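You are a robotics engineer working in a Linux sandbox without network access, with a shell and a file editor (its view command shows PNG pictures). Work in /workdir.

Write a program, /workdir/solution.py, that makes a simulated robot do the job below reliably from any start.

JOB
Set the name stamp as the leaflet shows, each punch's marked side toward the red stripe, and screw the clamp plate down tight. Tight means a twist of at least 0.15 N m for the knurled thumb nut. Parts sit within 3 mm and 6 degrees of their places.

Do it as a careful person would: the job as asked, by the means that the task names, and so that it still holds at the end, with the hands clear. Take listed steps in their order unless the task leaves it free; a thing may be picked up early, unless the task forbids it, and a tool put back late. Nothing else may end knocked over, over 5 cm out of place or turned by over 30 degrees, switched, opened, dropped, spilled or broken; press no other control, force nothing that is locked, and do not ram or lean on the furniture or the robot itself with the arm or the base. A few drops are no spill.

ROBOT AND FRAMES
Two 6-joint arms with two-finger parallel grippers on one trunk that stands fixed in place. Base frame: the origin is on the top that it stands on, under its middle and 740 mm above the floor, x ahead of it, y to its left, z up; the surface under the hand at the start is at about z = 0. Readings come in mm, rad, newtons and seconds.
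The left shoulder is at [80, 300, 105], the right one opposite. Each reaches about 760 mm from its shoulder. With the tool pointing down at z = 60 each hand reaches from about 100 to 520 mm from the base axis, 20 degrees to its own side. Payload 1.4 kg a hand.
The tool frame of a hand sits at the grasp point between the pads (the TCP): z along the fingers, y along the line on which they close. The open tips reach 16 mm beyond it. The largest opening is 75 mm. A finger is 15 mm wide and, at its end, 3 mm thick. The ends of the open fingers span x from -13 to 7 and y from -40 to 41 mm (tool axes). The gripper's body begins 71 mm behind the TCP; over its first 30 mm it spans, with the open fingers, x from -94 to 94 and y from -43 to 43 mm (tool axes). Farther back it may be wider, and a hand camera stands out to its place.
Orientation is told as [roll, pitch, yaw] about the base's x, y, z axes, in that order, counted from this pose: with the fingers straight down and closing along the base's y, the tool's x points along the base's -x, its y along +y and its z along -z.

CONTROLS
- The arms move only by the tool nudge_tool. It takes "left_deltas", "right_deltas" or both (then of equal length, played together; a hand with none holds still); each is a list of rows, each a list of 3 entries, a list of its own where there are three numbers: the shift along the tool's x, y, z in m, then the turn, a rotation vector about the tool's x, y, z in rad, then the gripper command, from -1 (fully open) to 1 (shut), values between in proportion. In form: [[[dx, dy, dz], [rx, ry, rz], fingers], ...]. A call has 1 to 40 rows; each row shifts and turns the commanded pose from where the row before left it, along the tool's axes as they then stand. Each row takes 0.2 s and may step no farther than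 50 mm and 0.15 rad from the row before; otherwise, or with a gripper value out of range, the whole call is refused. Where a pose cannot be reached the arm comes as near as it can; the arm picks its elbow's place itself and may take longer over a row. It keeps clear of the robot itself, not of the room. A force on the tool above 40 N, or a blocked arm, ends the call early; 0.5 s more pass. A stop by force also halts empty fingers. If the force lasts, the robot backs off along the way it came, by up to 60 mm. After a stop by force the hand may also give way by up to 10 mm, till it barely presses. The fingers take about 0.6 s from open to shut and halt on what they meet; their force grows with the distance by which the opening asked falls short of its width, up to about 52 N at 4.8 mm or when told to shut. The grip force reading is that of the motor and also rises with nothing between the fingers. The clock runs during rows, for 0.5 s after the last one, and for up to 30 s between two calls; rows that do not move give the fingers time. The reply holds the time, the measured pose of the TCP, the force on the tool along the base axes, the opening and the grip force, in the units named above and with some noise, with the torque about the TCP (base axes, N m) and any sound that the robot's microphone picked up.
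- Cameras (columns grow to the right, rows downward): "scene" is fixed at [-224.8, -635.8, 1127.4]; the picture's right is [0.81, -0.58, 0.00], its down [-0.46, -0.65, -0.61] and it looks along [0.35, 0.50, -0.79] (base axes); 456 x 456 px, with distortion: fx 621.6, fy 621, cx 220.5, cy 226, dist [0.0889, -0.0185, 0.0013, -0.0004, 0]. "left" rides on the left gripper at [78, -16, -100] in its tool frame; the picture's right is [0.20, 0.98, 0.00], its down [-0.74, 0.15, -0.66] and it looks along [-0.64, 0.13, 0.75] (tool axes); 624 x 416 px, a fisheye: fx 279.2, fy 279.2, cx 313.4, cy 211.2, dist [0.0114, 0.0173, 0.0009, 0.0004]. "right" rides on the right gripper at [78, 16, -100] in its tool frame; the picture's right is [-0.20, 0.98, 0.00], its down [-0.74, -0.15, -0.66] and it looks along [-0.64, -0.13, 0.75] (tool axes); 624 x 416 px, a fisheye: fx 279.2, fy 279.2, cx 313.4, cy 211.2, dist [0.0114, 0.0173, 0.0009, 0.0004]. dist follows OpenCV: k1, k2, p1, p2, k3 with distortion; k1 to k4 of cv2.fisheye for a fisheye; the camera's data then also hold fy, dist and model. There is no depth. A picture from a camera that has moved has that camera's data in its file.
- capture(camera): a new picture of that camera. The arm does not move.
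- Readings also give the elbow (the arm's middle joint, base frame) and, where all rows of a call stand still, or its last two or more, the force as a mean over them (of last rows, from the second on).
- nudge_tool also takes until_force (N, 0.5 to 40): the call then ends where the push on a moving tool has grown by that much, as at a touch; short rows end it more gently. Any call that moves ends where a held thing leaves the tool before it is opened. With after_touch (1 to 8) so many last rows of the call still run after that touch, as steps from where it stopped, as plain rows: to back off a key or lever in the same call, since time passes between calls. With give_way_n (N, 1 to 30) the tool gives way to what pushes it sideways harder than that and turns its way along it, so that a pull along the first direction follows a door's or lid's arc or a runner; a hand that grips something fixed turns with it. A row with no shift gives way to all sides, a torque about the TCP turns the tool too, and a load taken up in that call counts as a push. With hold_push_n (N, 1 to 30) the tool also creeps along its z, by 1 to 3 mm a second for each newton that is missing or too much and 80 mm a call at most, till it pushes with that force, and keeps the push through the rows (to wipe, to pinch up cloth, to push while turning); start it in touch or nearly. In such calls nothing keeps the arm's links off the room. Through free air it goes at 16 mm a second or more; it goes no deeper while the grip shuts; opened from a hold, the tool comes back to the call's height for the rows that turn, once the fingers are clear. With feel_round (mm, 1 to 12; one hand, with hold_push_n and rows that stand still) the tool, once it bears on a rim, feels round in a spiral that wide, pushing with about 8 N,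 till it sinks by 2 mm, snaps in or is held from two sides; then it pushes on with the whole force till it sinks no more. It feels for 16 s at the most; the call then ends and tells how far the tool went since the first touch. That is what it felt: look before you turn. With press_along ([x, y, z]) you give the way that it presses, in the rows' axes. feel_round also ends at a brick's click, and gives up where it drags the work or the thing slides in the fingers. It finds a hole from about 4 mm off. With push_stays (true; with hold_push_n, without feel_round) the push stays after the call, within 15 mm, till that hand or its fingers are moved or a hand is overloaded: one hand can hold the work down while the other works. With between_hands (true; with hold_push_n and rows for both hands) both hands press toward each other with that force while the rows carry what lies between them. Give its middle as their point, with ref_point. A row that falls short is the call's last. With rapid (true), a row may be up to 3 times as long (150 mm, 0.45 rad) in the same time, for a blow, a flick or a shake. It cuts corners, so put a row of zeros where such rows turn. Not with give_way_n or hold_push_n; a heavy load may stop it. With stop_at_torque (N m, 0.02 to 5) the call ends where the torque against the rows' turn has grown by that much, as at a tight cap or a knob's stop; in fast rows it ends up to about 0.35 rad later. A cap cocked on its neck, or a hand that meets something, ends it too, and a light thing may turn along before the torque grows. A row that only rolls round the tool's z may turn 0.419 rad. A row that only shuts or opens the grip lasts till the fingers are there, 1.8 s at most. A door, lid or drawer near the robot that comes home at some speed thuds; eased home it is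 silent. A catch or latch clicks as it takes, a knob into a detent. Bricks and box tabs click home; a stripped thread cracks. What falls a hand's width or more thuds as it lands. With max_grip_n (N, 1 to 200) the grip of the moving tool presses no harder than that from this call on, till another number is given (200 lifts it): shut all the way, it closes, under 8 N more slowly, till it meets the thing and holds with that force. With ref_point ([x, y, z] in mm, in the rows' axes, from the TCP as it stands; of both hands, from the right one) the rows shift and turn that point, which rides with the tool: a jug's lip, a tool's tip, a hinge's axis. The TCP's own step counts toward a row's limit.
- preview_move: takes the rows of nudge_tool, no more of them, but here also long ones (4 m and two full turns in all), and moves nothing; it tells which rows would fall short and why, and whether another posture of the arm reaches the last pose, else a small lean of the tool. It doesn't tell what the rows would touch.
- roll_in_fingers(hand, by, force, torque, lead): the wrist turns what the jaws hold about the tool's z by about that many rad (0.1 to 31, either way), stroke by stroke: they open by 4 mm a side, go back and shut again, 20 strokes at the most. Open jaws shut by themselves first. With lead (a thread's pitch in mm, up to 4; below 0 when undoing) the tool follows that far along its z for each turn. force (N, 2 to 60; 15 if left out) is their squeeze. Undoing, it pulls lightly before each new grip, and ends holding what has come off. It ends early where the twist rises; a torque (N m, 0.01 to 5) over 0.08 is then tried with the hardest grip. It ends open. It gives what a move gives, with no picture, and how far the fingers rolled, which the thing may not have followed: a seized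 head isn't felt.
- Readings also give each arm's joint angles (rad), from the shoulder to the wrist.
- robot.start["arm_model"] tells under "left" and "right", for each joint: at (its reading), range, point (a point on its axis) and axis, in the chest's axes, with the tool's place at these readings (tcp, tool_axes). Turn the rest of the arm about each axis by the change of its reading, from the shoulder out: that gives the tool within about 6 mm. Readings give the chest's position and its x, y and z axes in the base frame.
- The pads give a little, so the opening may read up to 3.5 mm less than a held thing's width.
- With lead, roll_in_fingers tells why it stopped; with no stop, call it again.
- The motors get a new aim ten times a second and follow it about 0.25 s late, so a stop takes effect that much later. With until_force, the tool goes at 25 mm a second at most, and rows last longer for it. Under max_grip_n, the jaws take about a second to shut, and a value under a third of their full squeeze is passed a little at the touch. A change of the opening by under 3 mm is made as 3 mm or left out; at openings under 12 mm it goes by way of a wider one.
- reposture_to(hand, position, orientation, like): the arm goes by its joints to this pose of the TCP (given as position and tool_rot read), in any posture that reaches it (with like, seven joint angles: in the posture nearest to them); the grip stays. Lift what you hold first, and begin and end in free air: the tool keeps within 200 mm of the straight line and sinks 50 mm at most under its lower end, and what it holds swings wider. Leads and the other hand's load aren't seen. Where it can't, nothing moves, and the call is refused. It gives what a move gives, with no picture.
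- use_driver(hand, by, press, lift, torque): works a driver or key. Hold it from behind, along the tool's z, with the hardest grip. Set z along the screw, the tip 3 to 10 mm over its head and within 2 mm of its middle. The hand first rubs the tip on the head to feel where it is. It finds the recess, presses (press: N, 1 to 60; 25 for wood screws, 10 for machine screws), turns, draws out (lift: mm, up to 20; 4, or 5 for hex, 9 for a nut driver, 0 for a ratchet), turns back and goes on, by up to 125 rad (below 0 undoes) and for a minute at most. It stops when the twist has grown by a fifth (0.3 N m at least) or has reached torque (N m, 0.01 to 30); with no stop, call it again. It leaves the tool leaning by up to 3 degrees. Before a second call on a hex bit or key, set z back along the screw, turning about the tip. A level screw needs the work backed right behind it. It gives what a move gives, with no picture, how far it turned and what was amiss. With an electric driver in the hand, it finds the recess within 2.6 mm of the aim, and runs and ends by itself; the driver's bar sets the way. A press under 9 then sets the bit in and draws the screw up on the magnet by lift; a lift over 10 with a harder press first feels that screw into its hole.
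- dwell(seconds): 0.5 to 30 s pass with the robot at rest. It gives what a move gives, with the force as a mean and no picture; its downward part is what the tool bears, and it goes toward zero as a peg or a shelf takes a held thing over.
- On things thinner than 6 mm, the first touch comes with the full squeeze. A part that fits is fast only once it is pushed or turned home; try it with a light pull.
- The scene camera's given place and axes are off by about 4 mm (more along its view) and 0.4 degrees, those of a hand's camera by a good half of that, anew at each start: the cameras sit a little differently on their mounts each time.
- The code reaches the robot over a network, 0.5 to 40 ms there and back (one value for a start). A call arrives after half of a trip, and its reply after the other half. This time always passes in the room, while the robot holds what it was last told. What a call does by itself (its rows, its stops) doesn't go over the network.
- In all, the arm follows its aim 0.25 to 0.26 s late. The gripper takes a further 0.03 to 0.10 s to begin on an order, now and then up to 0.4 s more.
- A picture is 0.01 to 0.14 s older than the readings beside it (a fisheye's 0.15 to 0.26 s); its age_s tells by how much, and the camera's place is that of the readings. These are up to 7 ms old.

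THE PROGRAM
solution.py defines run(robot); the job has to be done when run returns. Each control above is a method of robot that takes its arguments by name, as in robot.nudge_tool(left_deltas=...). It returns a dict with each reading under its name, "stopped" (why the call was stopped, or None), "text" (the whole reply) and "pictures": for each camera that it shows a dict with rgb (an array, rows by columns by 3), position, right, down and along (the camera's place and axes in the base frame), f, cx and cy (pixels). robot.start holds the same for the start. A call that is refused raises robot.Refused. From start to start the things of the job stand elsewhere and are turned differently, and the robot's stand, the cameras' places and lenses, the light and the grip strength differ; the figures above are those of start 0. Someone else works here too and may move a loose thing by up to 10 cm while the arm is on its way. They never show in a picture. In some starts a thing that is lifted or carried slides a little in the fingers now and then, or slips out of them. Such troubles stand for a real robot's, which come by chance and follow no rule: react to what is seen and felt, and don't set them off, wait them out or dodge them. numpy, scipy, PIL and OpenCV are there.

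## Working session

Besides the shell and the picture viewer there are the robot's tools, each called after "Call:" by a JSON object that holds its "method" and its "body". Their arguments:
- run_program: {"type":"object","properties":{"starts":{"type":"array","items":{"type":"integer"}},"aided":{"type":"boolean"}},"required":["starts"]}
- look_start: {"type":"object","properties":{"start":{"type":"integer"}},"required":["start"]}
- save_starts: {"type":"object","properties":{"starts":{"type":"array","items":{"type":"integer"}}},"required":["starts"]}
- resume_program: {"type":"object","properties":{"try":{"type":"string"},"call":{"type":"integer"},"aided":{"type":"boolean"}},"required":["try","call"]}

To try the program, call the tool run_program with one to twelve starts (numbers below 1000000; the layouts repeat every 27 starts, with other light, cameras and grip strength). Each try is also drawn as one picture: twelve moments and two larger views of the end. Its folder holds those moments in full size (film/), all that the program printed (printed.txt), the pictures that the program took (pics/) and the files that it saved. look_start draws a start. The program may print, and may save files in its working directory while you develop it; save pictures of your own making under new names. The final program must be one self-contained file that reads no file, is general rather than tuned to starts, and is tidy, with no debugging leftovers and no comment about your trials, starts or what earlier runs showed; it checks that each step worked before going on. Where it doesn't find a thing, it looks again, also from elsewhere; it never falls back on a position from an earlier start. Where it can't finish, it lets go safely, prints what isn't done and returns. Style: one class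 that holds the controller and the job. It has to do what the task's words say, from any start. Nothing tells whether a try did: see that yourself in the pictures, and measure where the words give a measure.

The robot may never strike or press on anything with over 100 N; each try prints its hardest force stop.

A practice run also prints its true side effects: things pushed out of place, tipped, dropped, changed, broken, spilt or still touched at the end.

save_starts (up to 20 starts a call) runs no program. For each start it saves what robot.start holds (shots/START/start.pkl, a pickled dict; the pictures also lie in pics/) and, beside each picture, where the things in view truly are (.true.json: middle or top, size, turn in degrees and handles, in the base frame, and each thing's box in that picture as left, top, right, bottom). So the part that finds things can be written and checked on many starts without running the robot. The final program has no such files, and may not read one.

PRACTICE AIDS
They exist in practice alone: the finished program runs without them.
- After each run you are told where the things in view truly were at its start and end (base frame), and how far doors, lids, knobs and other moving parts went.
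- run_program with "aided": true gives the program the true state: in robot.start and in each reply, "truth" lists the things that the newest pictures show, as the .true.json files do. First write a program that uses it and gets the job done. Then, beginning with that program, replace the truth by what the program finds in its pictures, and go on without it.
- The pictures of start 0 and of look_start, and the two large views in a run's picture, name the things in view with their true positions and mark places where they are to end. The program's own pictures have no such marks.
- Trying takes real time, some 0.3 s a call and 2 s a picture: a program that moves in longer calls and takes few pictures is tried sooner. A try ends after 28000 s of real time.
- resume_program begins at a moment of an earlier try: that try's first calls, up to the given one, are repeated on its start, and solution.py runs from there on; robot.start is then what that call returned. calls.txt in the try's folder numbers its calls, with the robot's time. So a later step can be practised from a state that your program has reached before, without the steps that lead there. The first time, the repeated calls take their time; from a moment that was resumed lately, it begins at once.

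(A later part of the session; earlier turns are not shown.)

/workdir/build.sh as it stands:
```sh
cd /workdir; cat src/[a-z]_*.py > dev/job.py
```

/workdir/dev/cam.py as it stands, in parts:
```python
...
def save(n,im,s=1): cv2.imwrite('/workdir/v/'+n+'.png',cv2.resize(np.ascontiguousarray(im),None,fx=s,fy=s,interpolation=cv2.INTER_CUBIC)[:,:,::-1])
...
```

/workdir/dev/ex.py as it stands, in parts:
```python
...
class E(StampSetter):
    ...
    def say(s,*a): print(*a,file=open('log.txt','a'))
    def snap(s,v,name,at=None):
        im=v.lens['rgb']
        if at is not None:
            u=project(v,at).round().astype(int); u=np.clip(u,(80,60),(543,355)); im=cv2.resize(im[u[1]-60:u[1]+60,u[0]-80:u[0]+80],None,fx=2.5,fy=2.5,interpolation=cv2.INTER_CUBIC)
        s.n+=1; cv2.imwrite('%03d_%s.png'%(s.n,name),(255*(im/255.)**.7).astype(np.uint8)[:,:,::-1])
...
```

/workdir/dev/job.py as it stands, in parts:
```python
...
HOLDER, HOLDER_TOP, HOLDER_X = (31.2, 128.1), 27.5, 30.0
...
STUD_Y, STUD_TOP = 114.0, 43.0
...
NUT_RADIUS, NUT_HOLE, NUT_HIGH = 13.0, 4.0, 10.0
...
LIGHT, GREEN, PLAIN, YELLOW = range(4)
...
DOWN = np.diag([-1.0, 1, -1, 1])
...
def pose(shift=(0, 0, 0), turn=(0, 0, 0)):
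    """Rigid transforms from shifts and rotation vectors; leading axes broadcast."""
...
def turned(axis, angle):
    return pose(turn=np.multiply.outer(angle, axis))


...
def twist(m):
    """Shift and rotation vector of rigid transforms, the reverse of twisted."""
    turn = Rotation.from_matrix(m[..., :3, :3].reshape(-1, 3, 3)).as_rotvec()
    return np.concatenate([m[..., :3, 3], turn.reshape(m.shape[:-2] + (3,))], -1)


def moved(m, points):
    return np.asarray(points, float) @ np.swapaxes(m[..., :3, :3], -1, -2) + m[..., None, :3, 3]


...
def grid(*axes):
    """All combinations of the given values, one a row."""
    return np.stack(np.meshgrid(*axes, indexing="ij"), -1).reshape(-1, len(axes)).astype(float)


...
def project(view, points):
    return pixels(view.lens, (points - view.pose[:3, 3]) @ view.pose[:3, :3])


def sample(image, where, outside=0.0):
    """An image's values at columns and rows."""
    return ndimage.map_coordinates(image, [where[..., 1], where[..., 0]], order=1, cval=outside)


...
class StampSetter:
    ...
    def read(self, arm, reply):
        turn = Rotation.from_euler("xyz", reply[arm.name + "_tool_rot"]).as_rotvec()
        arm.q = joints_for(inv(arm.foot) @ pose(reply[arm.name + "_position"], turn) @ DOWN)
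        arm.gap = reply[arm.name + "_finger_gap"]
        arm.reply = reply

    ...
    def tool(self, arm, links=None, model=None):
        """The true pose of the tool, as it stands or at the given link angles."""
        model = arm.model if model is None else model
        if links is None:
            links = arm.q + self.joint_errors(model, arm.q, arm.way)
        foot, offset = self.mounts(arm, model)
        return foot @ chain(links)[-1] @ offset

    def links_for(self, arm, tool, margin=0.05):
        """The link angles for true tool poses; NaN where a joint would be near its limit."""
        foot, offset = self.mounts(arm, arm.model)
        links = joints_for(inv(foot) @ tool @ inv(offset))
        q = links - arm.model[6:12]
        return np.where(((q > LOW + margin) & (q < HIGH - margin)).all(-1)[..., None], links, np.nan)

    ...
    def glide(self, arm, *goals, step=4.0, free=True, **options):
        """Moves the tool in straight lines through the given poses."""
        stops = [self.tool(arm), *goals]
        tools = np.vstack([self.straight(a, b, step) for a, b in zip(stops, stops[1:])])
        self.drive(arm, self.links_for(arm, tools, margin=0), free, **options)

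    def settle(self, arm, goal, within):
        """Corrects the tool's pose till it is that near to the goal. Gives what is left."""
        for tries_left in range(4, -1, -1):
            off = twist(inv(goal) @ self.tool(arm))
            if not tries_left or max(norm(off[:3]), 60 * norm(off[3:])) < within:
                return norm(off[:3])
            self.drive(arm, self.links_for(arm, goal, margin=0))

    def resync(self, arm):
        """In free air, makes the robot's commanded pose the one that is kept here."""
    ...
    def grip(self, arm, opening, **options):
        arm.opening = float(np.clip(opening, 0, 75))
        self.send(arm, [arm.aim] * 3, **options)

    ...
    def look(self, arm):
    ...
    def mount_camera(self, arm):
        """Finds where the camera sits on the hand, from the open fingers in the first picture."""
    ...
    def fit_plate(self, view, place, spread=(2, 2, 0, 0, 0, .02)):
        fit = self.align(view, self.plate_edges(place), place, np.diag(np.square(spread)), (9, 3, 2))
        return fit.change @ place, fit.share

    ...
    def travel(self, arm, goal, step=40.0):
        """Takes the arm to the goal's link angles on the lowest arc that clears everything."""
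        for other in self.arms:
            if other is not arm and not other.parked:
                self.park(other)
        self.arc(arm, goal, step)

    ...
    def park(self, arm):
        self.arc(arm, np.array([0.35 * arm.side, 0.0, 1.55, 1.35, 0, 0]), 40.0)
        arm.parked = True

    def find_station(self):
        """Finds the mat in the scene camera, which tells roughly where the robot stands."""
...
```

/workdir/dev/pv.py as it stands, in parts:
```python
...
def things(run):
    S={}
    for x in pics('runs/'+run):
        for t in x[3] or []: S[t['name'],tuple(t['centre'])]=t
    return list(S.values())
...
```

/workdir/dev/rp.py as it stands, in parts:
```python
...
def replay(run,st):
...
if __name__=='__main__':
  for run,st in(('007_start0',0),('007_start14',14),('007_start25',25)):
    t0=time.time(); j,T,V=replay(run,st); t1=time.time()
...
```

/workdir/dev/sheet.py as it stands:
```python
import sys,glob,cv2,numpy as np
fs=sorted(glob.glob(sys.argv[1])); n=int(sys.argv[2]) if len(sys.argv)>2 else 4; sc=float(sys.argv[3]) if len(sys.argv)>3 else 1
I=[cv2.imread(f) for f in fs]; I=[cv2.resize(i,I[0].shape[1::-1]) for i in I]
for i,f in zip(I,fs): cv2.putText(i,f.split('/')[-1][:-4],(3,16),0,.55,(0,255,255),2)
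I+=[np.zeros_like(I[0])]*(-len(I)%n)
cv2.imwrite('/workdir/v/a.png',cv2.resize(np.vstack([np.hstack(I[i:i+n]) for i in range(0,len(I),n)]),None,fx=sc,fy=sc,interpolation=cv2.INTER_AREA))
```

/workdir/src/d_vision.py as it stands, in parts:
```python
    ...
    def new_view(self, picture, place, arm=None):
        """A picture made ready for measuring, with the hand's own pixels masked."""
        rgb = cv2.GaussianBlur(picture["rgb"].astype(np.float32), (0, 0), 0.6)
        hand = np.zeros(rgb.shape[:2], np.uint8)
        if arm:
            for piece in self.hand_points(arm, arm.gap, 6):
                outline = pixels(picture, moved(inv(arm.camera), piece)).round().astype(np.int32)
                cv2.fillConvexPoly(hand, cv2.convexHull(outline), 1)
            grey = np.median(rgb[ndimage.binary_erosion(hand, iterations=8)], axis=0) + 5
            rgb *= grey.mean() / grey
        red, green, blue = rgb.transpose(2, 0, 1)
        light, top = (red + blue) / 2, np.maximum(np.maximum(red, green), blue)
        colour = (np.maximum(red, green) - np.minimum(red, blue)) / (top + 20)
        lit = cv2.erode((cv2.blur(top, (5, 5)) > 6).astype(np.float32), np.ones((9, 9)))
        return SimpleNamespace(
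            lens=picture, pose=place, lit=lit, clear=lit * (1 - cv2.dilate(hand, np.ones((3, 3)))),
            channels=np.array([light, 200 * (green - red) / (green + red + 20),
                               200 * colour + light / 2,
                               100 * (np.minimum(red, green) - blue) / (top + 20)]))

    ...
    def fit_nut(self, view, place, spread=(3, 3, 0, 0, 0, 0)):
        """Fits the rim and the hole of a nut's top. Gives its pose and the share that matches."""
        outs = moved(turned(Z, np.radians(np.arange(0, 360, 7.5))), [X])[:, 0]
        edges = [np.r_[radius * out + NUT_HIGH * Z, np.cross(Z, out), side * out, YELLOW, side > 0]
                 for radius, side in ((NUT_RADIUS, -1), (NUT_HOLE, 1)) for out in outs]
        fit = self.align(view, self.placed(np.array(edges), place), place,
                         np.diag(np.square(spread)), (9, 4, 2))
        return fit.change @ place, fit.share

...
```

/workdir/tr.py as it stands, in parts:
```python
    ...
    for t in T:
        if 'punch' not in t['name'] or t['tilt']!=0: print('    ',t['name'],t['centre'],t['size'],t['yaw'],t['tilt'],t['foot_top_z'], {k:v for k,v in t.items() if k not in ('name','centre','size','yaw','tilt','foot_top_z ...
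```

View /workdir/v/a.png

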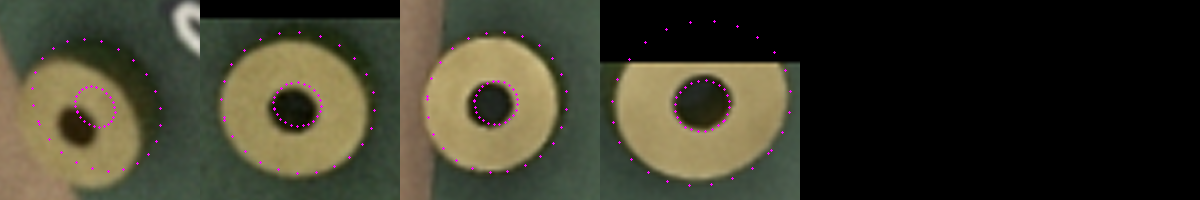

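```bash
cd /workdir && sed -i 's|100 \* (np.minimum(red, green) - blue) / (top + 20)\]|400 * (np.minimum(red, green) - blue) / (top + 200)]|' src/d_vision.py && python3 - <<'E'
p='/workdir/src/d_vision.py'; s=open(p).read()
s=s.replace('''        edges = [np.r_[radius * out + NUT_HIGH * Z, np.cross(Z, out), side * out, YELLOW, side > 0]
                 for radius, side in ((NUT_RADIUS, -1), (NUT_HOLE, 1)) for out in outs]''','''        edges = [np.r_[radius * out + NUT_HIGH * Z, np.cross(Z, out), side * out, LIGHT, side > 0]
                 for radius, side in ((NUT_RADIUS, -1), (NUT_HOLE, 1)) for out in outs]''')
open(p,'w').write(s)
E
sh build.sh; cat > dev/t2.py <<'E'
from rp import *
import job
ims=[]
R=[replay(run,st) for run,st in(('007_start0',0),('007_start14',14),('007_start25',25))]
for rad,hole in ((11.5,3.7),(12,4),(12.5,4.3)):
  job.NUT_RADIUS=rad; job.NUT_HOLE=hole; print(rad)
  for j,T,V in R:
    for t in T:
        if 'nut' not in t['name']: continue
        p0=pose((*t['c'][:2],9.2)); o=[]
        for v in V:
            d=p0[:3,3]-v.pose[:3,3]
            if norm(d)<260 and -d[2]/norm(d)>.5 and sample(v.clear,project(v,p0[None,:3,3]+10*Z))[0]>.9:
                p,c=j.fit_nut(v,p0@pose((1.5,-1,0))); o.append((*(p[:2,3]-p0[:2,3]),c,*(-d[:2]/d[2])))
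                if rad==12 and len(ims)<18:
                    u=project(v,p[:3,3]+8*Z).round().astype(int); 
                    M=np.array([[1/4,0,u[0]-25],[0,1/4,u[1]-25]]); im=cv2.warpAffine(v.lens['rgb'],M,(200,200),flags=cv2.INTER_CUBIC|cv2.WARP_INVERSE_MAP)
                    for r in (rad,hole):
                        for q in project(v,moved(p,[(r*np.cos(a),r*np.sin(a),10) for a in np.arange(0,6.28,.26)])): cv2.circle(im,tuple(((q-u+25)*4).round().astype(int)),1,(255,0,255),-1)
                    ims.append(im)
        if o: print(t['c'],np.array(o)[:,:3].round(2).tolist())
cam.save('a',cam.grid(ims,6))
E
python3 dev/t2.py
```

```text
11.5
[143.  32.  14.] [[0.37, 0.48, 0.73], [0.48, -0.14, 0.78]]
[ 122. -143.   14.] [[0.59, -0.18, 0.85], [0.62, 0.2, 0.82], [0.08, 0.28, 0.65], [0.65, 0.08, 0.89], [0.44, 0.48, 0.82]]
[147. 140.  14.] [[0.61, -0.61, 0.89], [0.37, 0.3, 0.81], [0.02, 0.11, 0.78]]
[ 134. -200.   14.] [[0.79, -0.52, 0.92], [0.64, -0.5, 0.96]]
[ 92. 228.  14.] [[0.71, 0.16, 0.81], [0.51, 0.21, 0.92], [0.19, -0.06, 0.8], [0.73, -0.42, 0.63], [0.39, 0.56, 0.69], [0.66, 0.51, 0.91], [0.92, 0.4, 1.0], [0.87, -0.03, 0.91], [0.47, -0.19, 0.74]]
[130. -84.  14.] [[0.68, 0.18, 0.97], [0.3, 0.67, 0.9], [0.46, 0.28, 0.73], [0.62, -0.03, 0.79]]
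12
[143.  32.  14.] [[0.45, 0.51, 0.8], [0.55, -0.15, 0.85]]
[ 122. -143.   14.] [[0.71, -0.19, 0.99], [0.62, 0.22, 1.0], [0.12, 0.51, 1.0], [0.69, 0.15, 1.0], [0.51, 0.66, 1.0]]
[147. 140.  14.] [[0.74, -0.68, 0.92], [0.66, 0.28, 0.93], [0.02, 0.35, 1.0]]
[ 134. -200.   14.] [[0.84, -0.52, 1.0], [0.68, -0.53, 1.0]]
[ 92. 228.  14.] [[0.85, 0.2, 0.97], [0.59, 0.26, 1.0], [0.2, -0.07, 1.0], [0.5, -0.06, 1.0], [0.48, 0.88, 1.0], [0.72, 0.67, 1.0], [0.56, 0.68, 1.0], [0.96, 0.09, 1.0], [0.58, -0.3, 0.96]]
[130. -84.  14.] [[0.75, 0.27, 1.0], [0.32, 0.78, 1.0], [0.73, 0.37, 1.0], [0.8, 0.02, 1.0]]
12.5
[143.  32.  14.] [[0.54, 0.36, 0.84], [0.62, -0.01, 0.85]]
[ 122. -143.   14.] [[0.61, -0.16, 1.0], [0.61, 0.19, 1.0], [0.11, 0.53, 1.0], [0.62, 0.15, 1.0], [0.47, 0.66, 1.0]]
[147. 140.  14.] [[0.78, -0.63, 0.92], [0.74, 0.29, 0.92], [0.05, 0.38, 1.0]]
[ 134. -200.   14.] [[0.8, -0.45, 1.0], [0.66, -0.5, 1.0]]
[ 92. 228.  14.] [[0.76, 0.21, 1.0], [0.56, 0.24, 1.0], [0.23, -0.1, 1.0], [0.37, 0.15, 1.0], [0.46, 0.87, 1.0], [0.68, 0.67, 1.0], [0.17, 0.97, 1.0], [0.93, 0.1, 1.0], [0.52, -0.28, 1.0]]
[130. -84.  14.] [[0.74, 0.25, 1.0], [0.36, 0.71, 1.0], [0.74, 0.37, 1.0], [0.78, 0.02, 1.0]]
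```

View /workdir/v/a.png

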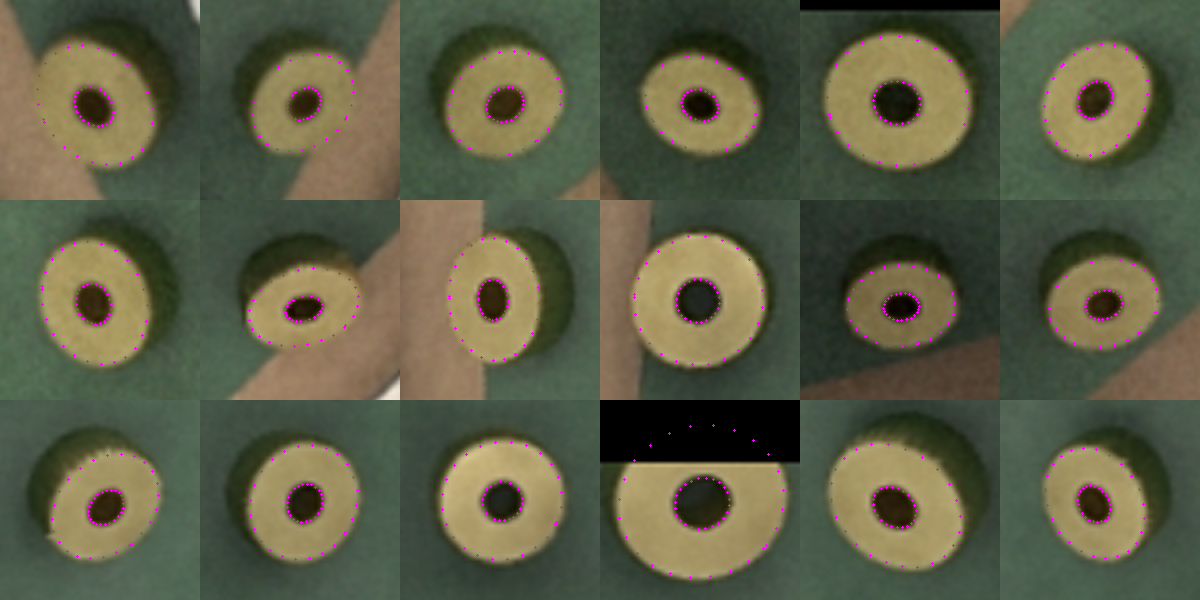

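```bash
cd /workdir && cat > dev/t3.py <<'E'
from rp import *
import job
job.NUT_RADIUS=12.2; job.NUT_HOLE=4.1
for run,st in(('007_start0',0),('007_start14',14),('007_start25',25)):
    j,T,V=replay(run,st)
    for t in T:
        if 'nut' not in t['name']: continue
        p0=pose((*t['c'][:2],9.2)); A=np.eye(3)*1e-6; b=np.zeros(3)
        for v in V:
            d=p0[:3,3]-v.pose[:3,3]
            if norm(d)<300 and -d[2]/norm(d)>.4 and sample(v.clear,project(v,p0[None,:3,3]+10*Z))[0]>.9:
                p,c=j.fit_nut(v,p0); p=p[:3,3]+10*Z; e=v.pose[:3,3]; d=(p-e)/norm(p-e); Q=np.eye(3)-np.outer(d,d)
                if c>.8: A+=Q; b+=Q@p
        print(t['size'],t['foot_top_z'],np.linalg.solve(A,b)-t['c']*[1,1,0],np.linalg.eigvalsh(A)[0])
E
python3 dev/t3.py
cat > solution.py <<'E'
import sys; sys.path.insert(0,'/workdir/dev')
from ex import *
def run(robot):
    s=E(robot); t00=time.time(); s.say('t0',t00)
    for a in s.arms: s.mount_camera(a)
    T={(t['name'],tuple(t['centre'])):t for t in robot.start['truth']}
    for a in s.arms: s.park(a)
    s.find_station(); T.update({(t['name'],tuple(t['centre'])):t for t in robot.capture(camera='scene')['truth']}); T=list(T.values())
    pl=[t for t in T if t['name']=='clamp plate'][0]['centre']; o=np.array([pl[0]+85,pl[1],0])
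    for t in T:
        c=np.array(t['centre'])-o
        if 'punch' in t['name']: s.things.append(SimpleNamespace(kind='punch',pose=pose((*c[:2],t['foot_top_z'][0]),np.radians(t['yaw'])*Z),seat=None))
        if 'nut' in t['name']: s.things.append(SimpleNamespace(kind='nut',pose=pose((*c[:2],9.2)),seat=None))
    arm=s.arms[0] if o[1]>=0 else s.arms[1]; sd=arm.side
    def calib(arm):
      for x,y,yaw,lean in((-20,230,0,-10),(-30,100,-1.5,10),(30,160,-.5,0),(0,250,-1.5,0)):
        s.travel(arm,s.links_for(arm,pose((x,y*arm.side,100),yaw*arm.side*Z)@DOWN@turned(Y,-np.radians(lean)))); v=s.look(arm)
    calib(arm); P=s.plate
    g=pose(5*Z)@turned(Z,-sd*np.pi/2)@DOWN@turned(Y,-np.radians(20))@pose(-10*Z)
    s.travel(arm,s.links_for(arm,pose(35*Z)@P.pose@g)); v=s.look(arm); p,c=s.fit_plate(v,P.pose); s.say('plate hover',twist(inv(P.pose)@p),c,v.fit.share); s.snap(v,'hover')
    s.glide(arm,P.pose@g); s.settle(arm,P.pose@g,1); s.grip(arm,0); P.untouched=False
    v=s.look(arm); p,c=s.fit_plate(v,P.pose); s.say('closed',arm.gap,twist(inv(P.pose)@p)*[1,1,1,57,57,57],c,v.fit.share); s.snap(v,'closed')
    P.grasp=inv(s.tool(arm))@p; arm.held=P
    def again(tag):
        v=s.look(arm); p,c=s.fit_plate(v,P.pose,(.5,1,1,.03,.005,.005)); s.say(tag,'inhand',twist(inv(P.pose)@p)*[1,1,1,57,57,57],c,'share',v.fit.share,v.fit.good.sum(),'innov',v.fit.six*[1,1,1,57,57,57],'at',twist(inv(goal)@p)*[1,1,1,57,57,57],arm.reply[arm.name+'_contact_force']); s.snap(v,tag); return p
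    goal=s.holder@pose(HOLDER_TOP*Z)
    s.glide(arm,pose(34*Z)@s.tool(arm)); P.grasp=inv(s.tool(arm))@again('lifted')
    s.glide(arm,pose((-70,0,25))@goal@inv(P.grasp)); again('beside')
    s.glide(arm,pose((0,0,19))@goal@inv(P.grasp),step=8); again('above'); s.say(s.settle(arm,pose((0,0,18))@goal@inv(P.grasp),.4)); 
    for k in range(4):
        s.glide(arm,pose((0,0,10))@goal@inv(P.grasp),step=1.5,free=False); p=again('down')
        if p[2,3]<HOLDER_TOP+12.5 and abs(p[2,1])<.015: break
        s.glide(arm,*[pose((2*np.cos(a),2*np.sin(a),10))@goal@inv(P.grasp) for a in np.arange(0,7,1.05)],step=3,free=False); p=again('wiggled')
        if p[2,3]<HOLDER_TOP+12.5 and abs(p[2,1])<.015: break
        s.glide(arm,pose((0,0,19))@goal@inv(P.grasp)); s.settle(arm,pose((0,0,18))@goal@inv(P.grasp),.4)
    s.glide(arm,pose((0,0,3))@goal@inv(P.grasp),step=2,free=False); again('low'); s.grip(arm,75); arm.held=None; P.pose=goal
    s.glide(arm,pose(40*Z)@s.tool(arm)); v=s.look(arm); p,c=s.fit_plate(v,goal,(1,1,3,.03,.03,.01)); s.say('laid',twist(inv(goal)@p)*[1,1,1,57,57,57],c,v.fit.share); s.snap(v,'laid'); P.untouched=True
    # nut
    opts=[]
    for a in s.arms:
        stud=s.holder@pose((0,a.side*STUD_Y,STUD_TOP))
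        for n in s.things:
            if n.kind!='nut': continue
            for lean in (0,):
              for y1 in np.arange(0,6.28,.26):
                g=pose(8*Z)@turned(Z,y1)@DOWN@pose(-10*Z); L=s.links_for(a,np.array([n.pose@g,pose(35*Z)@n.pose@g]))
                if not np.isnan(L).any(): opts.append((abs(L[0,5])+(a is not arm),a,n,g,stud))
    if not opts: s.say('no nut'); return
    _,a,n,g,stud=min(opts,key=lambda o:o[0])
    if a is not arm: arm=a; calib(arm)
    arm.opening=40.; s.travel(arm,s.links_for(arm,pose(35*Z)@n.pose@g)); v=s.look(arm); p,c=s.fit_nut(v,n.pose); s.say('nut hover',twist(inv(n.pose)@p),c); n.pose=p; s.snap(v,'nuthover',p[:3,3])
    s.glide(arm,n.pose@g); s.settle(arm,n.pose@g,.7); s.grip(arm,0); v=s.look(arm); p,c=s.fit_nut(v,n.pose); n.grasp=inv(s.tool(arm))@p; arm.held=n; s.snap(v,'nutheld',p[:3,3])
    s.say('nut closed',arm.gap,twist(inv(n.pose)@p),c,n.grasp[:3,3]); s.glide(arm,pose(45*Z)@s.tool(arm),step=8)
    ys=np.arange(0,6.28,.1); L=s.links_for(arm,stud@turned(Z,ys)@inv(n.grasp)); stud=stud@turned(Z,ys[np.nanargmin(abs(L[:,5]))]); ig=inv(n.grasp)
    def st(tag,look=True):
        if look: v=s.look(arm); p,c=s.fit_nut(v,s.tool(arm)@n.grasp,(1,1,0,0,0,0)); s.snap(v,tag,stud[:3,3]); ex=(twist(inv(s.tool(arm)@n.grasp)@p)[:2],c,v.fit.share)
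        else: ex=()
        q=s.tool(arm)@n.grasp; s.say(tag,q[:3,3]-stud[:3,3],q[:3,2]*57,*ex,arm.gap,arm.reply['clock'])
    s.travel(arm,s.links_for(arm,pose(12*Z)@stud@ig)); st('above'); s.glide(arm,pose(3*Z)@stud@ig); s.settle(arm,pose(2*Z)@stud@ig,.4); st('settled',0)
    s.glide(arm,pose(-3*Z)@stud@ig,step=1.5,free=False); st('down')
    for by in (3,6,31,31,31):
        r=robot.roll_in_fingers(hand=arm.name,by=by,lead=1.25,torque=.3); s.read(arm,r); arm.aim=arm.q; s.say({k:v for k,v in r.items() if k not in('pictures','truth','text') and not k.startswith(('left_','right_','chest'))},[l for l in r['text'].split('\n') if not l.startswith(('left_','right_','chest'))]); s.say(arm.q)
        st('rolled'); s.say([t for t in robot.capture(camera=arm.name)['truth'] if 'nut' in t['name']])
        if r['stopped']: break
    arm.held=None; arm.opening=50.; s.resync(arm); s.glide(arm,pose(40*Z)@s.tool(arm)); s.snap(s.look(arm),'end'); s.say('t',time.time()-t00)
E
sed -i 's/^NUT_RADIUS, NUT_HOLE, NUT_HIGH = .*/NUT_RADIUS, NUT_HOLE, NUT_HIGH = 12.2, 4.1, 10.3/' src/a_head.py; sh build.sh
```

```text
[26.0, 26.0, 10.0] [9.0, 20.0] [-0.27  0.15 20.18] 0.7453725210997489
[26.0, 26.0, 10.0] [9.0, 20.0] [ 0.09  0.09 20.08] 0.992490663335537
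[26.0, 26.0, 10.0] [9.0, 20.0] [ 0.25  0.21 19.81] 1.337819341105989
[26.0, 26.0, 10.0] [9.0, 20.0] [ 0.61 -0.31 19.1 ] 0.38075843641138957
[26.0, 26.0, 10.0] [9.0, 20.0] [ 0.02  0.11 20.09] 1.5741122437592074
[26.0, 26.0, 10.0] [9.0, 20.0] [ 0.02  0.04 20.1 ] 0.3324863290464991
```

Call:
{"method": "run_program", "body": {"starts": [24,18,7], "aided": true}}

```text
start 24: the program ran to its end; ended at 128 s after 85 calls; force stops 0; side effects: none; picture: runs/013_start24/film.png
truly, at the start (base frame, mm): letter punch middle [188.0, -350.0, 25.0], turned -82.0 degrees; letter punch middle [437.0, 72.0, 25.0], turned 104.0 degrees; letter punch middle [225.0, 271.0, 25.0], turned -82.0 degrees; letter punch middle [483.0, 175.0, 25.0], turned 67.0 degrees; letter punch middle [189.0, -61.0, 25.0], turned -147.0 degrees; letter punch middle [434.0, -72.0, 25.0], turned -109.0 degrees; letter punch middle [418.0, -338.0, 25.0], turned 140.0 degrees; letter punch middle [354.0, 241.0, 25.0], turned 72.0 degrees; letter punch middle [445.0, -151.0, 25.0], turned -28.0 degrees; letter punch middle [169.0, 65.0, 16.0], turned -29.0 degrees; letter punch middle [315.0, -48.0, 25.0], turned -33.0 degrees; letter punch middle [170.0, -208.0, 16.0], turned 30.0 degrees; letter punch middle [315.0, -81.0, 25.0], turned -100.0 degrees; clamp plate middle [260.0, -50.0, 22.0], turned -90.0 degrees; knurled thumb nut middle [325.0, 132.0, 14.0], turned 88.0 degrees; knurled thumb nut middle [400.0, -220.0, 14.0], turned 49.0 degrees
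truly, at the end (base frame, mm): letter punch middle [188.0, -350.0, 25.0], turned -82.0 degrees; letter punch middle [437.0, 72.0, 25.0], turned 104.0 degrees; letter punch middle [225.0, 271.0, 25.0], turned -82.0 degrees; letter punch middle [483.0, 175.0, 25.0], turned 67.0 degrees; letter punch middle [189.0, -61.0, 25.0], turned -147.0 degrees; letter punch middle [434.0, -72.0, 25.0], turned -109.0 degrees; letter punch middle [418.0, -338.0, 25.0], turned 140.0 degrees; letter punch middle [354.0, 241.0, 25.0], turned 72.0 degrees; letter punch middle [445.0, -151.0, 25.0], turned -28.0 degrees; letter punch middle [315.0, -48.0, 25.0], turned -33.0 degrees; letter punch middle [170.0, -208.0, 16.0], turned 30.0 degrees; letter punch middle [315.0, -81.0, 25.0], turned -100.0 degrees; clamp plate middle [376.0, -50.0, 30.0], turned -90.0 degrees; knurled thumb nut middle [325.0, 132.0, 14.0], turned 88.0 degrees; knurled thumb nut middle [379.0, -148.0, 43.0], turned -43.0 degrees; spare punch middle [326.0, -230.0, 25.0], turned -84.0 degrees

start 18: the program ran to its end; ended at 139 s after 59 calls; force stops 0; side effects: none; picture: runs/013_start18/film.png
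truly, at the start (base frame, mm): letter punch middle [137.0, -28.0, 25.0], turned -22.0 degrees; letter punch middle [399.0, 230.0, 25.0], turned 77.0 degrees; letter punch middle [113.0, 15.0, 16.0], turned -3.0 degrees; letter punch middle [434.0, 149.0, 25.0], turned -32.0 degrees; letter punch middle [168.0, -299.0, 25.0], turned 52.0 degrees; letter punch middle [406.0, -11.0, 25.0], turned 77.0 degrees; letter punch middle [277.0, -348.0, 25.0], turned 169.0 degrees; letter punch middle [274.0, 366.0, 25.0], turned -114.0 degrees; letter punch middle [417.0, -86.0, 25.0], turned 49.0 degrees; letter punch middle [154.0, 252.0, 25.0], turned -76.0 degrees; letter punch middle [404.0, 192.0, 25.0], turned 115.0 degrees; letter punch middle [187.0, -155.0, 25.0], turned -20.0 degrees; letter punch middle [266.0, -143.0, 25.0], turned 45.0 degrees; clamp plate middle [210.0, 0.0, 22.0], turned -90.0 degrees; knurled thumb nut middle [313.0, 229.0, 14.0], turned -97.0 degrees; knurled thumb nut middle [459.0, 20.0, 12.0], turned 57.0 degrees
truly, at the end (base frame, mm): letter punch middle [137.0, -28.0, 25.0], turned -23.0 degrees; letter punch middle [399.0, 230.0, 25.0], turned 77.0 degrees; letter punch middle [113.0, 15.0, 16.0], turned -3.0 degrees; letter punch middle [434.0, 149.0, 25.0], turned -32.0 degrees; letter punch middle [168.0, -299.0, 25.0], turned 52.0 degrees; letter punch middle [406.0, -11.0, 25.0], turned 77.0 degrees; letter punch middle [277.0, -348.0, 25.0], turned 169.0 degrees; letter punch middle [274.0, 366.0, 25.0], turned -114.0 degrees; letter punch middle [417.0, -86.0, 25.0], turned 49.0 degrees; letter punch middle [154.0, 252.0, 25.0], turned -76.0 degrees; letter punch middle [404.0, 192.0, 25.0], turned 115.0 degrees;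 letter punch middle [266.0, -143.0, 25.0], turned 45.0 degrees; clamp plate middle [326.0, -1.0, 30.0], turned -90.0 degrees; knurled thumb nut middle [324.0, 101.0, 46.0], turned -163.0 degrees; knurled thumb nut middle [459.0, 20.0, 12.0], turned 56.0 degrees; stamp holder middle [325.0, 0.0, 26.0], turned -90.0 degrees

start 7: the program ran to its end; ended at 107 s after 58 calls; force stops 0; side effects: none; picture: runs/013_start7/film.png
truly, at the start (base frame, mm): letter punch middle [149.0, -125.0, 25.0], turned 90.0 degrees; letter punch middle [398.0, 219.0, 25.0], turned -132.0 degrees; letter punch middle [196.0, 186.0, 25.0], turned -180.0 degrees; letter punch middle [449.0, 121.0, 25.0], turned -110.0 degrees; letter punch middle [121.0, 113.0, 16.0], turned -53.0 degrees; letter punch middle [353.0, 226.0, 25.0], turned -74.0 degrees; letter punch middle [358.0, -328.0, 25.0], turned 24.0 degrees; letter punch middle [351.0, 292.0, 25.0], turned 74.0 degrees; letter punch middle [357.0, -204.0, 25.0], turned 112.0 degrees; letter punch middle [155.0, 169.0, 25.0], turned 48.0 degrees; letter punch middle [355.0, 160.0, 25.0], turned 8.0 degrees; letter punch middle [181.0, -225.0, 25.0], turned 106.0 degrees; letter punch middle [435.0, -230.0, 25.0], turned -56.0 degrees; clamp plate middle [210.0, 0.0, 22.0], turned -90.0 degrees; knurled thumb nut middle [403.0, 123.0, 14.0], turned -81.0 degrees; knurled thumb nut middle [389.0, -126.0, 14.0], turned 56.0 degrees
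truly, at the end (base frame, mm): letter punch middle [149.0, -125.0, 25.0], turned 91.0 degrees; letter punch middle [398.0, 219.0, 25.0], turned -132.0 degrees; letter punch middle [196.0, 186.0, 25.0], turned -180.0 degrees; letter punch middle [449.0, 121.0, 25.0], turned -110.0 degrees; letter punch middle [121.0, 113.0, 16.0], turned -53.0 degrees; letter punch middle [353.0, 226.0, 25.0], turned -74.0 degrees; letter punch middle [358.0, -328.0, 25.0], turned 24.0 degrees; letter punch middle [351.0, 292.0, 25.0], turned 74.0 degrees; letter punch middle [357.0, -204.0, 25.0], turned 112.0 degrees; letter punch middle [155.0, 169.0, 25.0], turned 48.0 degrees; letter punch middle [355.0, 160.0, 25.0], turned 8.0 degrees; letter punch middle [181.0, -225.0, 25.0], turned 106.0 degrees; letter punch middle [435.0, -230.0, 25.0], turned -56.0 degrees; clamp plate middle [325.0, -1.0, 30.0], turned -90.0 degrees; knurled thumb nut middle [326.0, 112.0, 46.0], turned 178.0 degrees; knurled thumb nut middle [389.0, -126.0, 14.0], turned 56.0 degrees
```

```bash
cd /workdir; for d in runs/013*; do echo $d; cut -c1-700 $d/log.txt; done
```

```text
runs/013_start18
t0 1798166756.0708742
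plate hover [-0.    0.01  0.    0.    0.   -0.  ] 1.0 1.0
closed 55.4 [-0.03  0.49  0.    0.    0.   -0.14] 1.0 1.0
lifted inhand [ 0.05 -0.26 -0.27 -0.21 -0.09 -0.1 ] 0.9054054054054054 share 0.9915966386554622 236 innov [-0.23 -0.36 -0.3  -0.06  0.31 -0.27] at [-115.45    2.27   20.6     0.35    0.03   -0.68] [-1.2, -0.7, -5.9]
beside inhand [ 0.38  0.44 -0.03 -0.04 -0.06  0.41] 0.9279279279279279 share 0.9948186528497409 192 innov [-0.42  0.37  0.49 -0.05 -0.04 -0.09] at [-69.47   1.85  23.55   0.64   0.     0.1 ] [-3.5, 3.4, -3.2]
above inhand [ 0.4   0.43 -0.01 -0.04  0.05  0.39] 0.9819819819819819 share 0.98 98 innov [-0.54  0.24 -0.25 -0.11  0.08  0.12] at [ 0.71  0.46 18.49  0.12  0.14  0.38] [-6.0, 5.0, -3.1]
1.035430382997513
down inhand [ 0.36  0.57  0.05  0.24 -0.01  0.41] 0.9818181818181818 share 0.9811320754716981 104 innov [ 0.3   0.22  0.07  0.03 -0.19  0.01] at [-0.25  0.06 11.9  -0.06 -0.19  0.23] [1.1, 0.6, 1.5]
low inhand [0.23 0.79 0.35 0.4  0.07 0.52] 0.9223744292237442 share 0.918918918918919 102 innov [-0.07  0.11  0.03  0.04 -0.06  0.  ] at [-0.43  0.81  6.26  0.22 -0.22  0.4 ] [0.0, 0.3, 2.1]
laid [-0.37  1.12  2.01  0.46  0.34  0.51] 0.8060344827586207 0.9702970297029703
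nut hover [ 0.58 -0.06  0.    0.    0.    0.  ] 0.9375
nut closed 24.4 [0.62 0.09 0.   0.   0.   0.  ] 0.8589743589743589 [-0.21 -0.05 17.92]
above [-0.63 -0.7  12.29] [ 0.16  0.29 57.  ] [-1.   0.8] 0.07692307692307693 0.970074812967581 24.4 60.7
settled [-0.02  0.12  1.96] [ 0.13 -0.1  57.  ] 24.4 64.0
down [ 0.21  0.13 -0.29] [-0.11  0.07 57.  ] [-0.75 -0.09] 0.19480519480519481 0.989769820971867 24.4 65.5
{'stopped': None, 'clock': 131.1, 'fingers rolled': 1.798, 'strokes': 5} ['clock: 131.1', 'fingers rolled: 1.798', 'strokes: 5']
[-0.78  0.14  1.95  1.03 -0.02  2.04]
rolled [-0.2   5.73 -8.35] [ 0.8  -4.1  56.85] [0.28 0.26] 0.11458333333333333 0.9037900874635568 74.6 131.1
[{'name': 'knurled thumb nut', 'centre': [330.0, 103.0, 44.0], 'size': [26.0, 26.0, 10.0], 'yaw': 139.0, 'tilt': 35, 'foot_top_z': [31.0, 58.0]}, {'name': 'knurled thumb nut', 'centre': [459.0, 20.0, 12.0], 'size': [26.0, 26.0, 10.0], 'yaw': 56.0, 'tilt': 41, 'foot_top_z': [-4.0, 28.0]}]
{'stopped': 'the grip shut on nothing', 'clock': 135.3, 'fingers rolled': 0.0, 'strokes': 0} ['clock: 135.3', 'fingers rolled: 0.0', 'strokes: 0', 'stopped: the grip shut on nothing']
[-0.78  0.15  1.95  0.99 -0.01  2.04]
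rolled [  5.09  -4.79 -10.58] [-0.12 -1.72 56.97] [ 0.05 -0.  ] 0.03076923076923077 0.9394673123486683 17.8 135.3
[{'name': 'knurled thumb nut', 'centre': [324.0, 102.0, 46.0], 'size': [26.0, 26.0, 10.0], 'yaw': -162.0, 'tilt': 91, 'foot_top_z': [27.0, 64.0]}, {'name': 'knurled thumb nut', 'centre': [459.0, 20.0, 12.0], 'size': [26.0, 26.0, 10.0], 'yaw': 56.0, 'tilt': 41, 'foot_top_z': [-4.0, 28.0]}]
t 245.71603846549988
runs/013_start24
t0 1798166752.359435
plate hover [ 0.  -0.1  0.   0.   0.   0. ] 1.0 0.9958677685950413
closed 55.2 [ 0.34 -0.11  0.    0.    0.   -0.05] 1.0 0.9948979591836735
lifted inhand [-0.01  0.05 -0.07  0.09 -0.11  0.03] 0.9013452914798207 share 0.9787234042553191 230 innov [-0.6   0.8   0.63 -0.18 -0.2  -0.08] at [-118.07   -4.15   20.38   -0.89    0.74    0.27] [-1.7, 0.7, -5.7]
beside inhand [ 1.35  0.91  0.84  0.07 -0.14 -0.07] 0.9820627802690582 share 0.9898477157360406 195 innov [ 0.27 -0.12  0.45 -0.06 -0.07  0.02] at [-69.53  -1.46  21.81  -0.8    0.25  -0.25] [-6.8, -3.1, -3.3]
above inhand [ 1.2   0.56  1.2  -0.08  0.04 -0.19] 0.9324324324324325 share 0.9655172413793104 84 innov [ 0.27  0.61 -0.14 -0.02  0.09  0.06] at [ 1.25  0.47 18.38 -0.26 -0.06 -0.24] [-7.4, -2.2, -4.7]
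1.853771981216803
down inhand [ 1.18  0.71  1.2  -0.13  0.07 -0.2 ] 0.9009009009009009 share 0.9651162790697675 83 innov [-0.31  0.04  0.04  0.03  0.06 -0.11] at [ 1.34  1.23 16.57  0.03  0.16 -0.4 ] [2.9, 2.8, 7.8]
wiggled inhand [ 1.14  0.61  1.19  0.28  0.05 -0.21] 0.9234234234234234 share 0.9487179487179487 111 innov [-0.71 -0.1   0.09 -0.05  0.01 -0.03] at [ 1.07  0.61 15.68  0.48  0.21 -0.27] [-6.6, -6.4, -2.9]
down inhand [ 0.73  0.06  2.04 -0.65  0.23 -0.44] 0.7909090909090909 share 0.9811320754716981 104 innov [ 0.96 -0.02 -0.12  0.04 -0.06  0.07] at [ 2.27  0.9  17.62 -0.37 -0.06 -0.21] [4.9, 1.0, 8.3]
wiggled inhand [ 0.69  0.04  2.12 -0.85  0.23 -0.46] 0.740909090909091 share 0.963963963963964 107 innov [-0.17 -0.05  0.08  0.   -0.03 -0.07] at [ 2.43  2.12 17.56 -0.4  -0.31 -0.19] [-6.3, -5.1, -1.4]
down inhand [ 1.24  0.77  0.94 -0.23 -0.   -0.12] 0.9324324324324325 share 0.9651162790697675 83 innov [ 0.34 -0.03  0.2  -0.01  0.11  0.09] at [ 1.02  1.76 16.54  0.11  0.15 -0.51] [1.9, 2.3, 7.2]
wiggled inhand [ 1.15  0.58  1.16 -0.39  0.13 -0.17] 0.9819819819819819 share 0.9552238805970149 64 innov [-0.39  0.47 -0.24 -0.05  0.01 -0.06] at [-0.07  0.5   7.68 -0.68  0.96 -0.04] [-5.9, -5.5, -4.7]
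low inhand [ 1.04  0.3   1.4  -0.51  0.18 -0.23] 0.8440366972477065 share 0.967391304347826 89 innov [-0.09  0.4  -0.2  -0.05 -0.06 -0.13] at [-0.15 -0.73  3.83 -0.8   0.31 -0.24] [7.8, 3.0, -0.3]
laid [-0.1  -1.35  2.69 -0.61  0.77 -0.32] 0.7345132743362832 0.9896373056994818
nut hover [0.08 0.06 0.   0.   0.   0.  ] 1.0
nut closed 24.7 [-0.48 -0.12  0.    0.    0.    0.  ] 0.7307692307692307 [-0.09  0.03 18.28]
above [-1.55  1.48 10.91] [ 0.36 -0.03 57.  ] [-0.09 -0.21] 0.14102564102564102 0.9854014598540146 24.7 86.7
settled [-0.45 -0.91  1.09] [ 0.24  0.05 57.  ] 24.7 91.8
down [-1.07 -1.32 -0.23] [ 0.42  0.2  57.  ] [-0.1   0.13] 0.28205128205128205 0.980440097799511 24.7 93.1
{'stopped': 'the arm has no room for the strokes', 'clock': 123.5, 'fingers rolled': 2.059, 'strokes': 5} ['clock: 123.5', 'fingers rolled: 2.059', 'strokes: 5', 'stopped: the arm has no room for the strokes']
[ 0.3   0.34  1.71  1.1  -0.04  1.54]
rolled [  2.69   8.5  -11.98] [ 1.6   2.15 56.94] [-1.38  0.23] 0.38095238095238093 0.5825242718446602 26.9 123.5
[{'name': 'knurled thumb nut', 'centre': [325.0, 132.0, 14.0], 'size': [26.0, 26.0, 10.0], 'yaw': 88.0, 'tilt': 0, 'foot_top_z': [9.0, 20.0]}, {'name': 'knurled thumb nut', 'centre': [379.0, -148.0, 43.0], 'size': [26.0, 26.0, 10.0], 'yaw': -41.0, 'tilt': 27, 'foot_top_z': [31.0, 56.0]}]
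t 215.60369777679443
runs/013_start7
t0 1798166755.8635669
plate hover [-0.01 -0.03  0.    0.    0.   -0.  ] 1.0 0.9959266802443992
closed 55.4 [ 0.52 -0.41  0.    0.    0.    0.1 ] 1.0 0.975609756097561
lifted inhand [ 0.03 -0.08 -0.1  -0.12 -0.07 -0.02] 0.9022222222222223 share 0.992 248 innov [-0.16  0.15  0.1  -0.11  0.14 -0.13] at [-114.35    1.29   21.88    0.73   -0.14   -0.02] [-1.4, 0.7, -5.1]
beside inhand [ 0.19 -0.24  0.36 -0.1  -0.08  0.14] 0.9155555555555556 share 0.98989898989899 196 innov [ 0.04  0.42  0.75 -0.06  0.09  0.05] at [-70.54   1.44  22.88   0.67   0.23   0.17] [-3.6, 4.4, -2.5]
above inhand [ 0.21 -0.26  0.4  -0.1  -0.05  0.14] 0.9553571428571429 share 0.9880952380952381 83 innov [-0.27  0.34 -0.09 -0.1  -0.08 -0.07] at [ 0.29  0.1  18.22  0.07 -0.05  0.3 ] [-6.6, 5.0, -3.8]
0.36304754459108873
down inhand [ 0.18 -0.18  0.44 -0.13 -0.08  0.13] 0.9642857142857143 share 1.0 59 innov [-0.36  0.11 -0.04  0.11 -0.   -0.09] at [-0.7   0.85  7.23  0.05  0.2   0.17] [0.7, -2.5, 1.3]
low inhand [0.01 0.16 0.88 0.07 0.09 0.25] 0.8616071428571429 share 1.0 89 innov [-0.29  0.19  0.08  0.   -0.03 -0.09] at [ 0.13  1.18  3.97  0.07 -0.04  0.18] [1.3, 1.0, 2.9]
laid [-0.18  0.52  3.33  1.48  1.97  0.57] 0.7489361702127659 0.9739583333333334
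nut hover [ 0.06 -0.99  0.    0.    0.    0.  ] 0.9791666666666666
nut closed 24.4 [ 0.17 -0.31  0.    0.    0.    0.  ] 0.8289473684210527 [-2.23  0.01 16.98]
above [-2.65 -1.    9.76] [ 0.46 -0.16 57.  ] [-0.8   0.56] 0.0641025641025641 0.9714285714285714 24.4 60.1
settled [1.46 1.24 3.54] [-0.17  0.14 57.  ] 24.4 64.9
down [ 2.35  0.88 -0.19] [-0.27  0.11 57.  ] [-0.81  0.34] 0.06493506493506493 0.973753280839895 24.4 66.6
{'stopped': 'the arm has no room for the strokes', 'clock': 103.1, 'fingers rolled': 1.798, 'strokes': 5} ['clock: 103.1', 'fingers rolled: 1.798', 'strokes: 5', 'stopped: the arm has no room for the strokes']
[-0.76  0.19  1.91  1.07 -0.06  2.04]
rolled [ 1.06 -1.19 -8.7 ] [-0.01 -3.08 56.92] [-2.36  0.85] 0.2054794520547945 0.9573934837092731 25.5 103.1
[{'name': 'knurled thumb nut', 'centre': [326.0, 112.0, 46.0], 'size': [26.0, 26.0, 10.0], 'yaw': 178.0, 'tilt': 0, 'foot_top_z': [40.0, 51.0]}, {'name': 'knurled thumb nut', 'centre': [389.0, -126.0, 14.0], 'size': [26.0, 26.0, 10.0], 'yaw': 56.0, 'tilt': 0, 'foot_top_z': [9.0, 20.0]}]
t 189.58092331886292
```

```bash
cd /workdir; python3 dev/sheet.py 'runs/013_start7/0*.png' 4 .62; grep -n roll runs/013_start*/calls.txt
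```

```text
runs/013_start18/calls.txt:51:51 131.1 s roll_in_fingers
runs/013_start18/calls.txt:54:54 135.3 s roll_in_fingers
runs/013_start24/calls.txt:80:80 123.5 s roll_in_fingers
runs/013_start7/calls.txt:53:53 103.1 s roll_in_fingers
```

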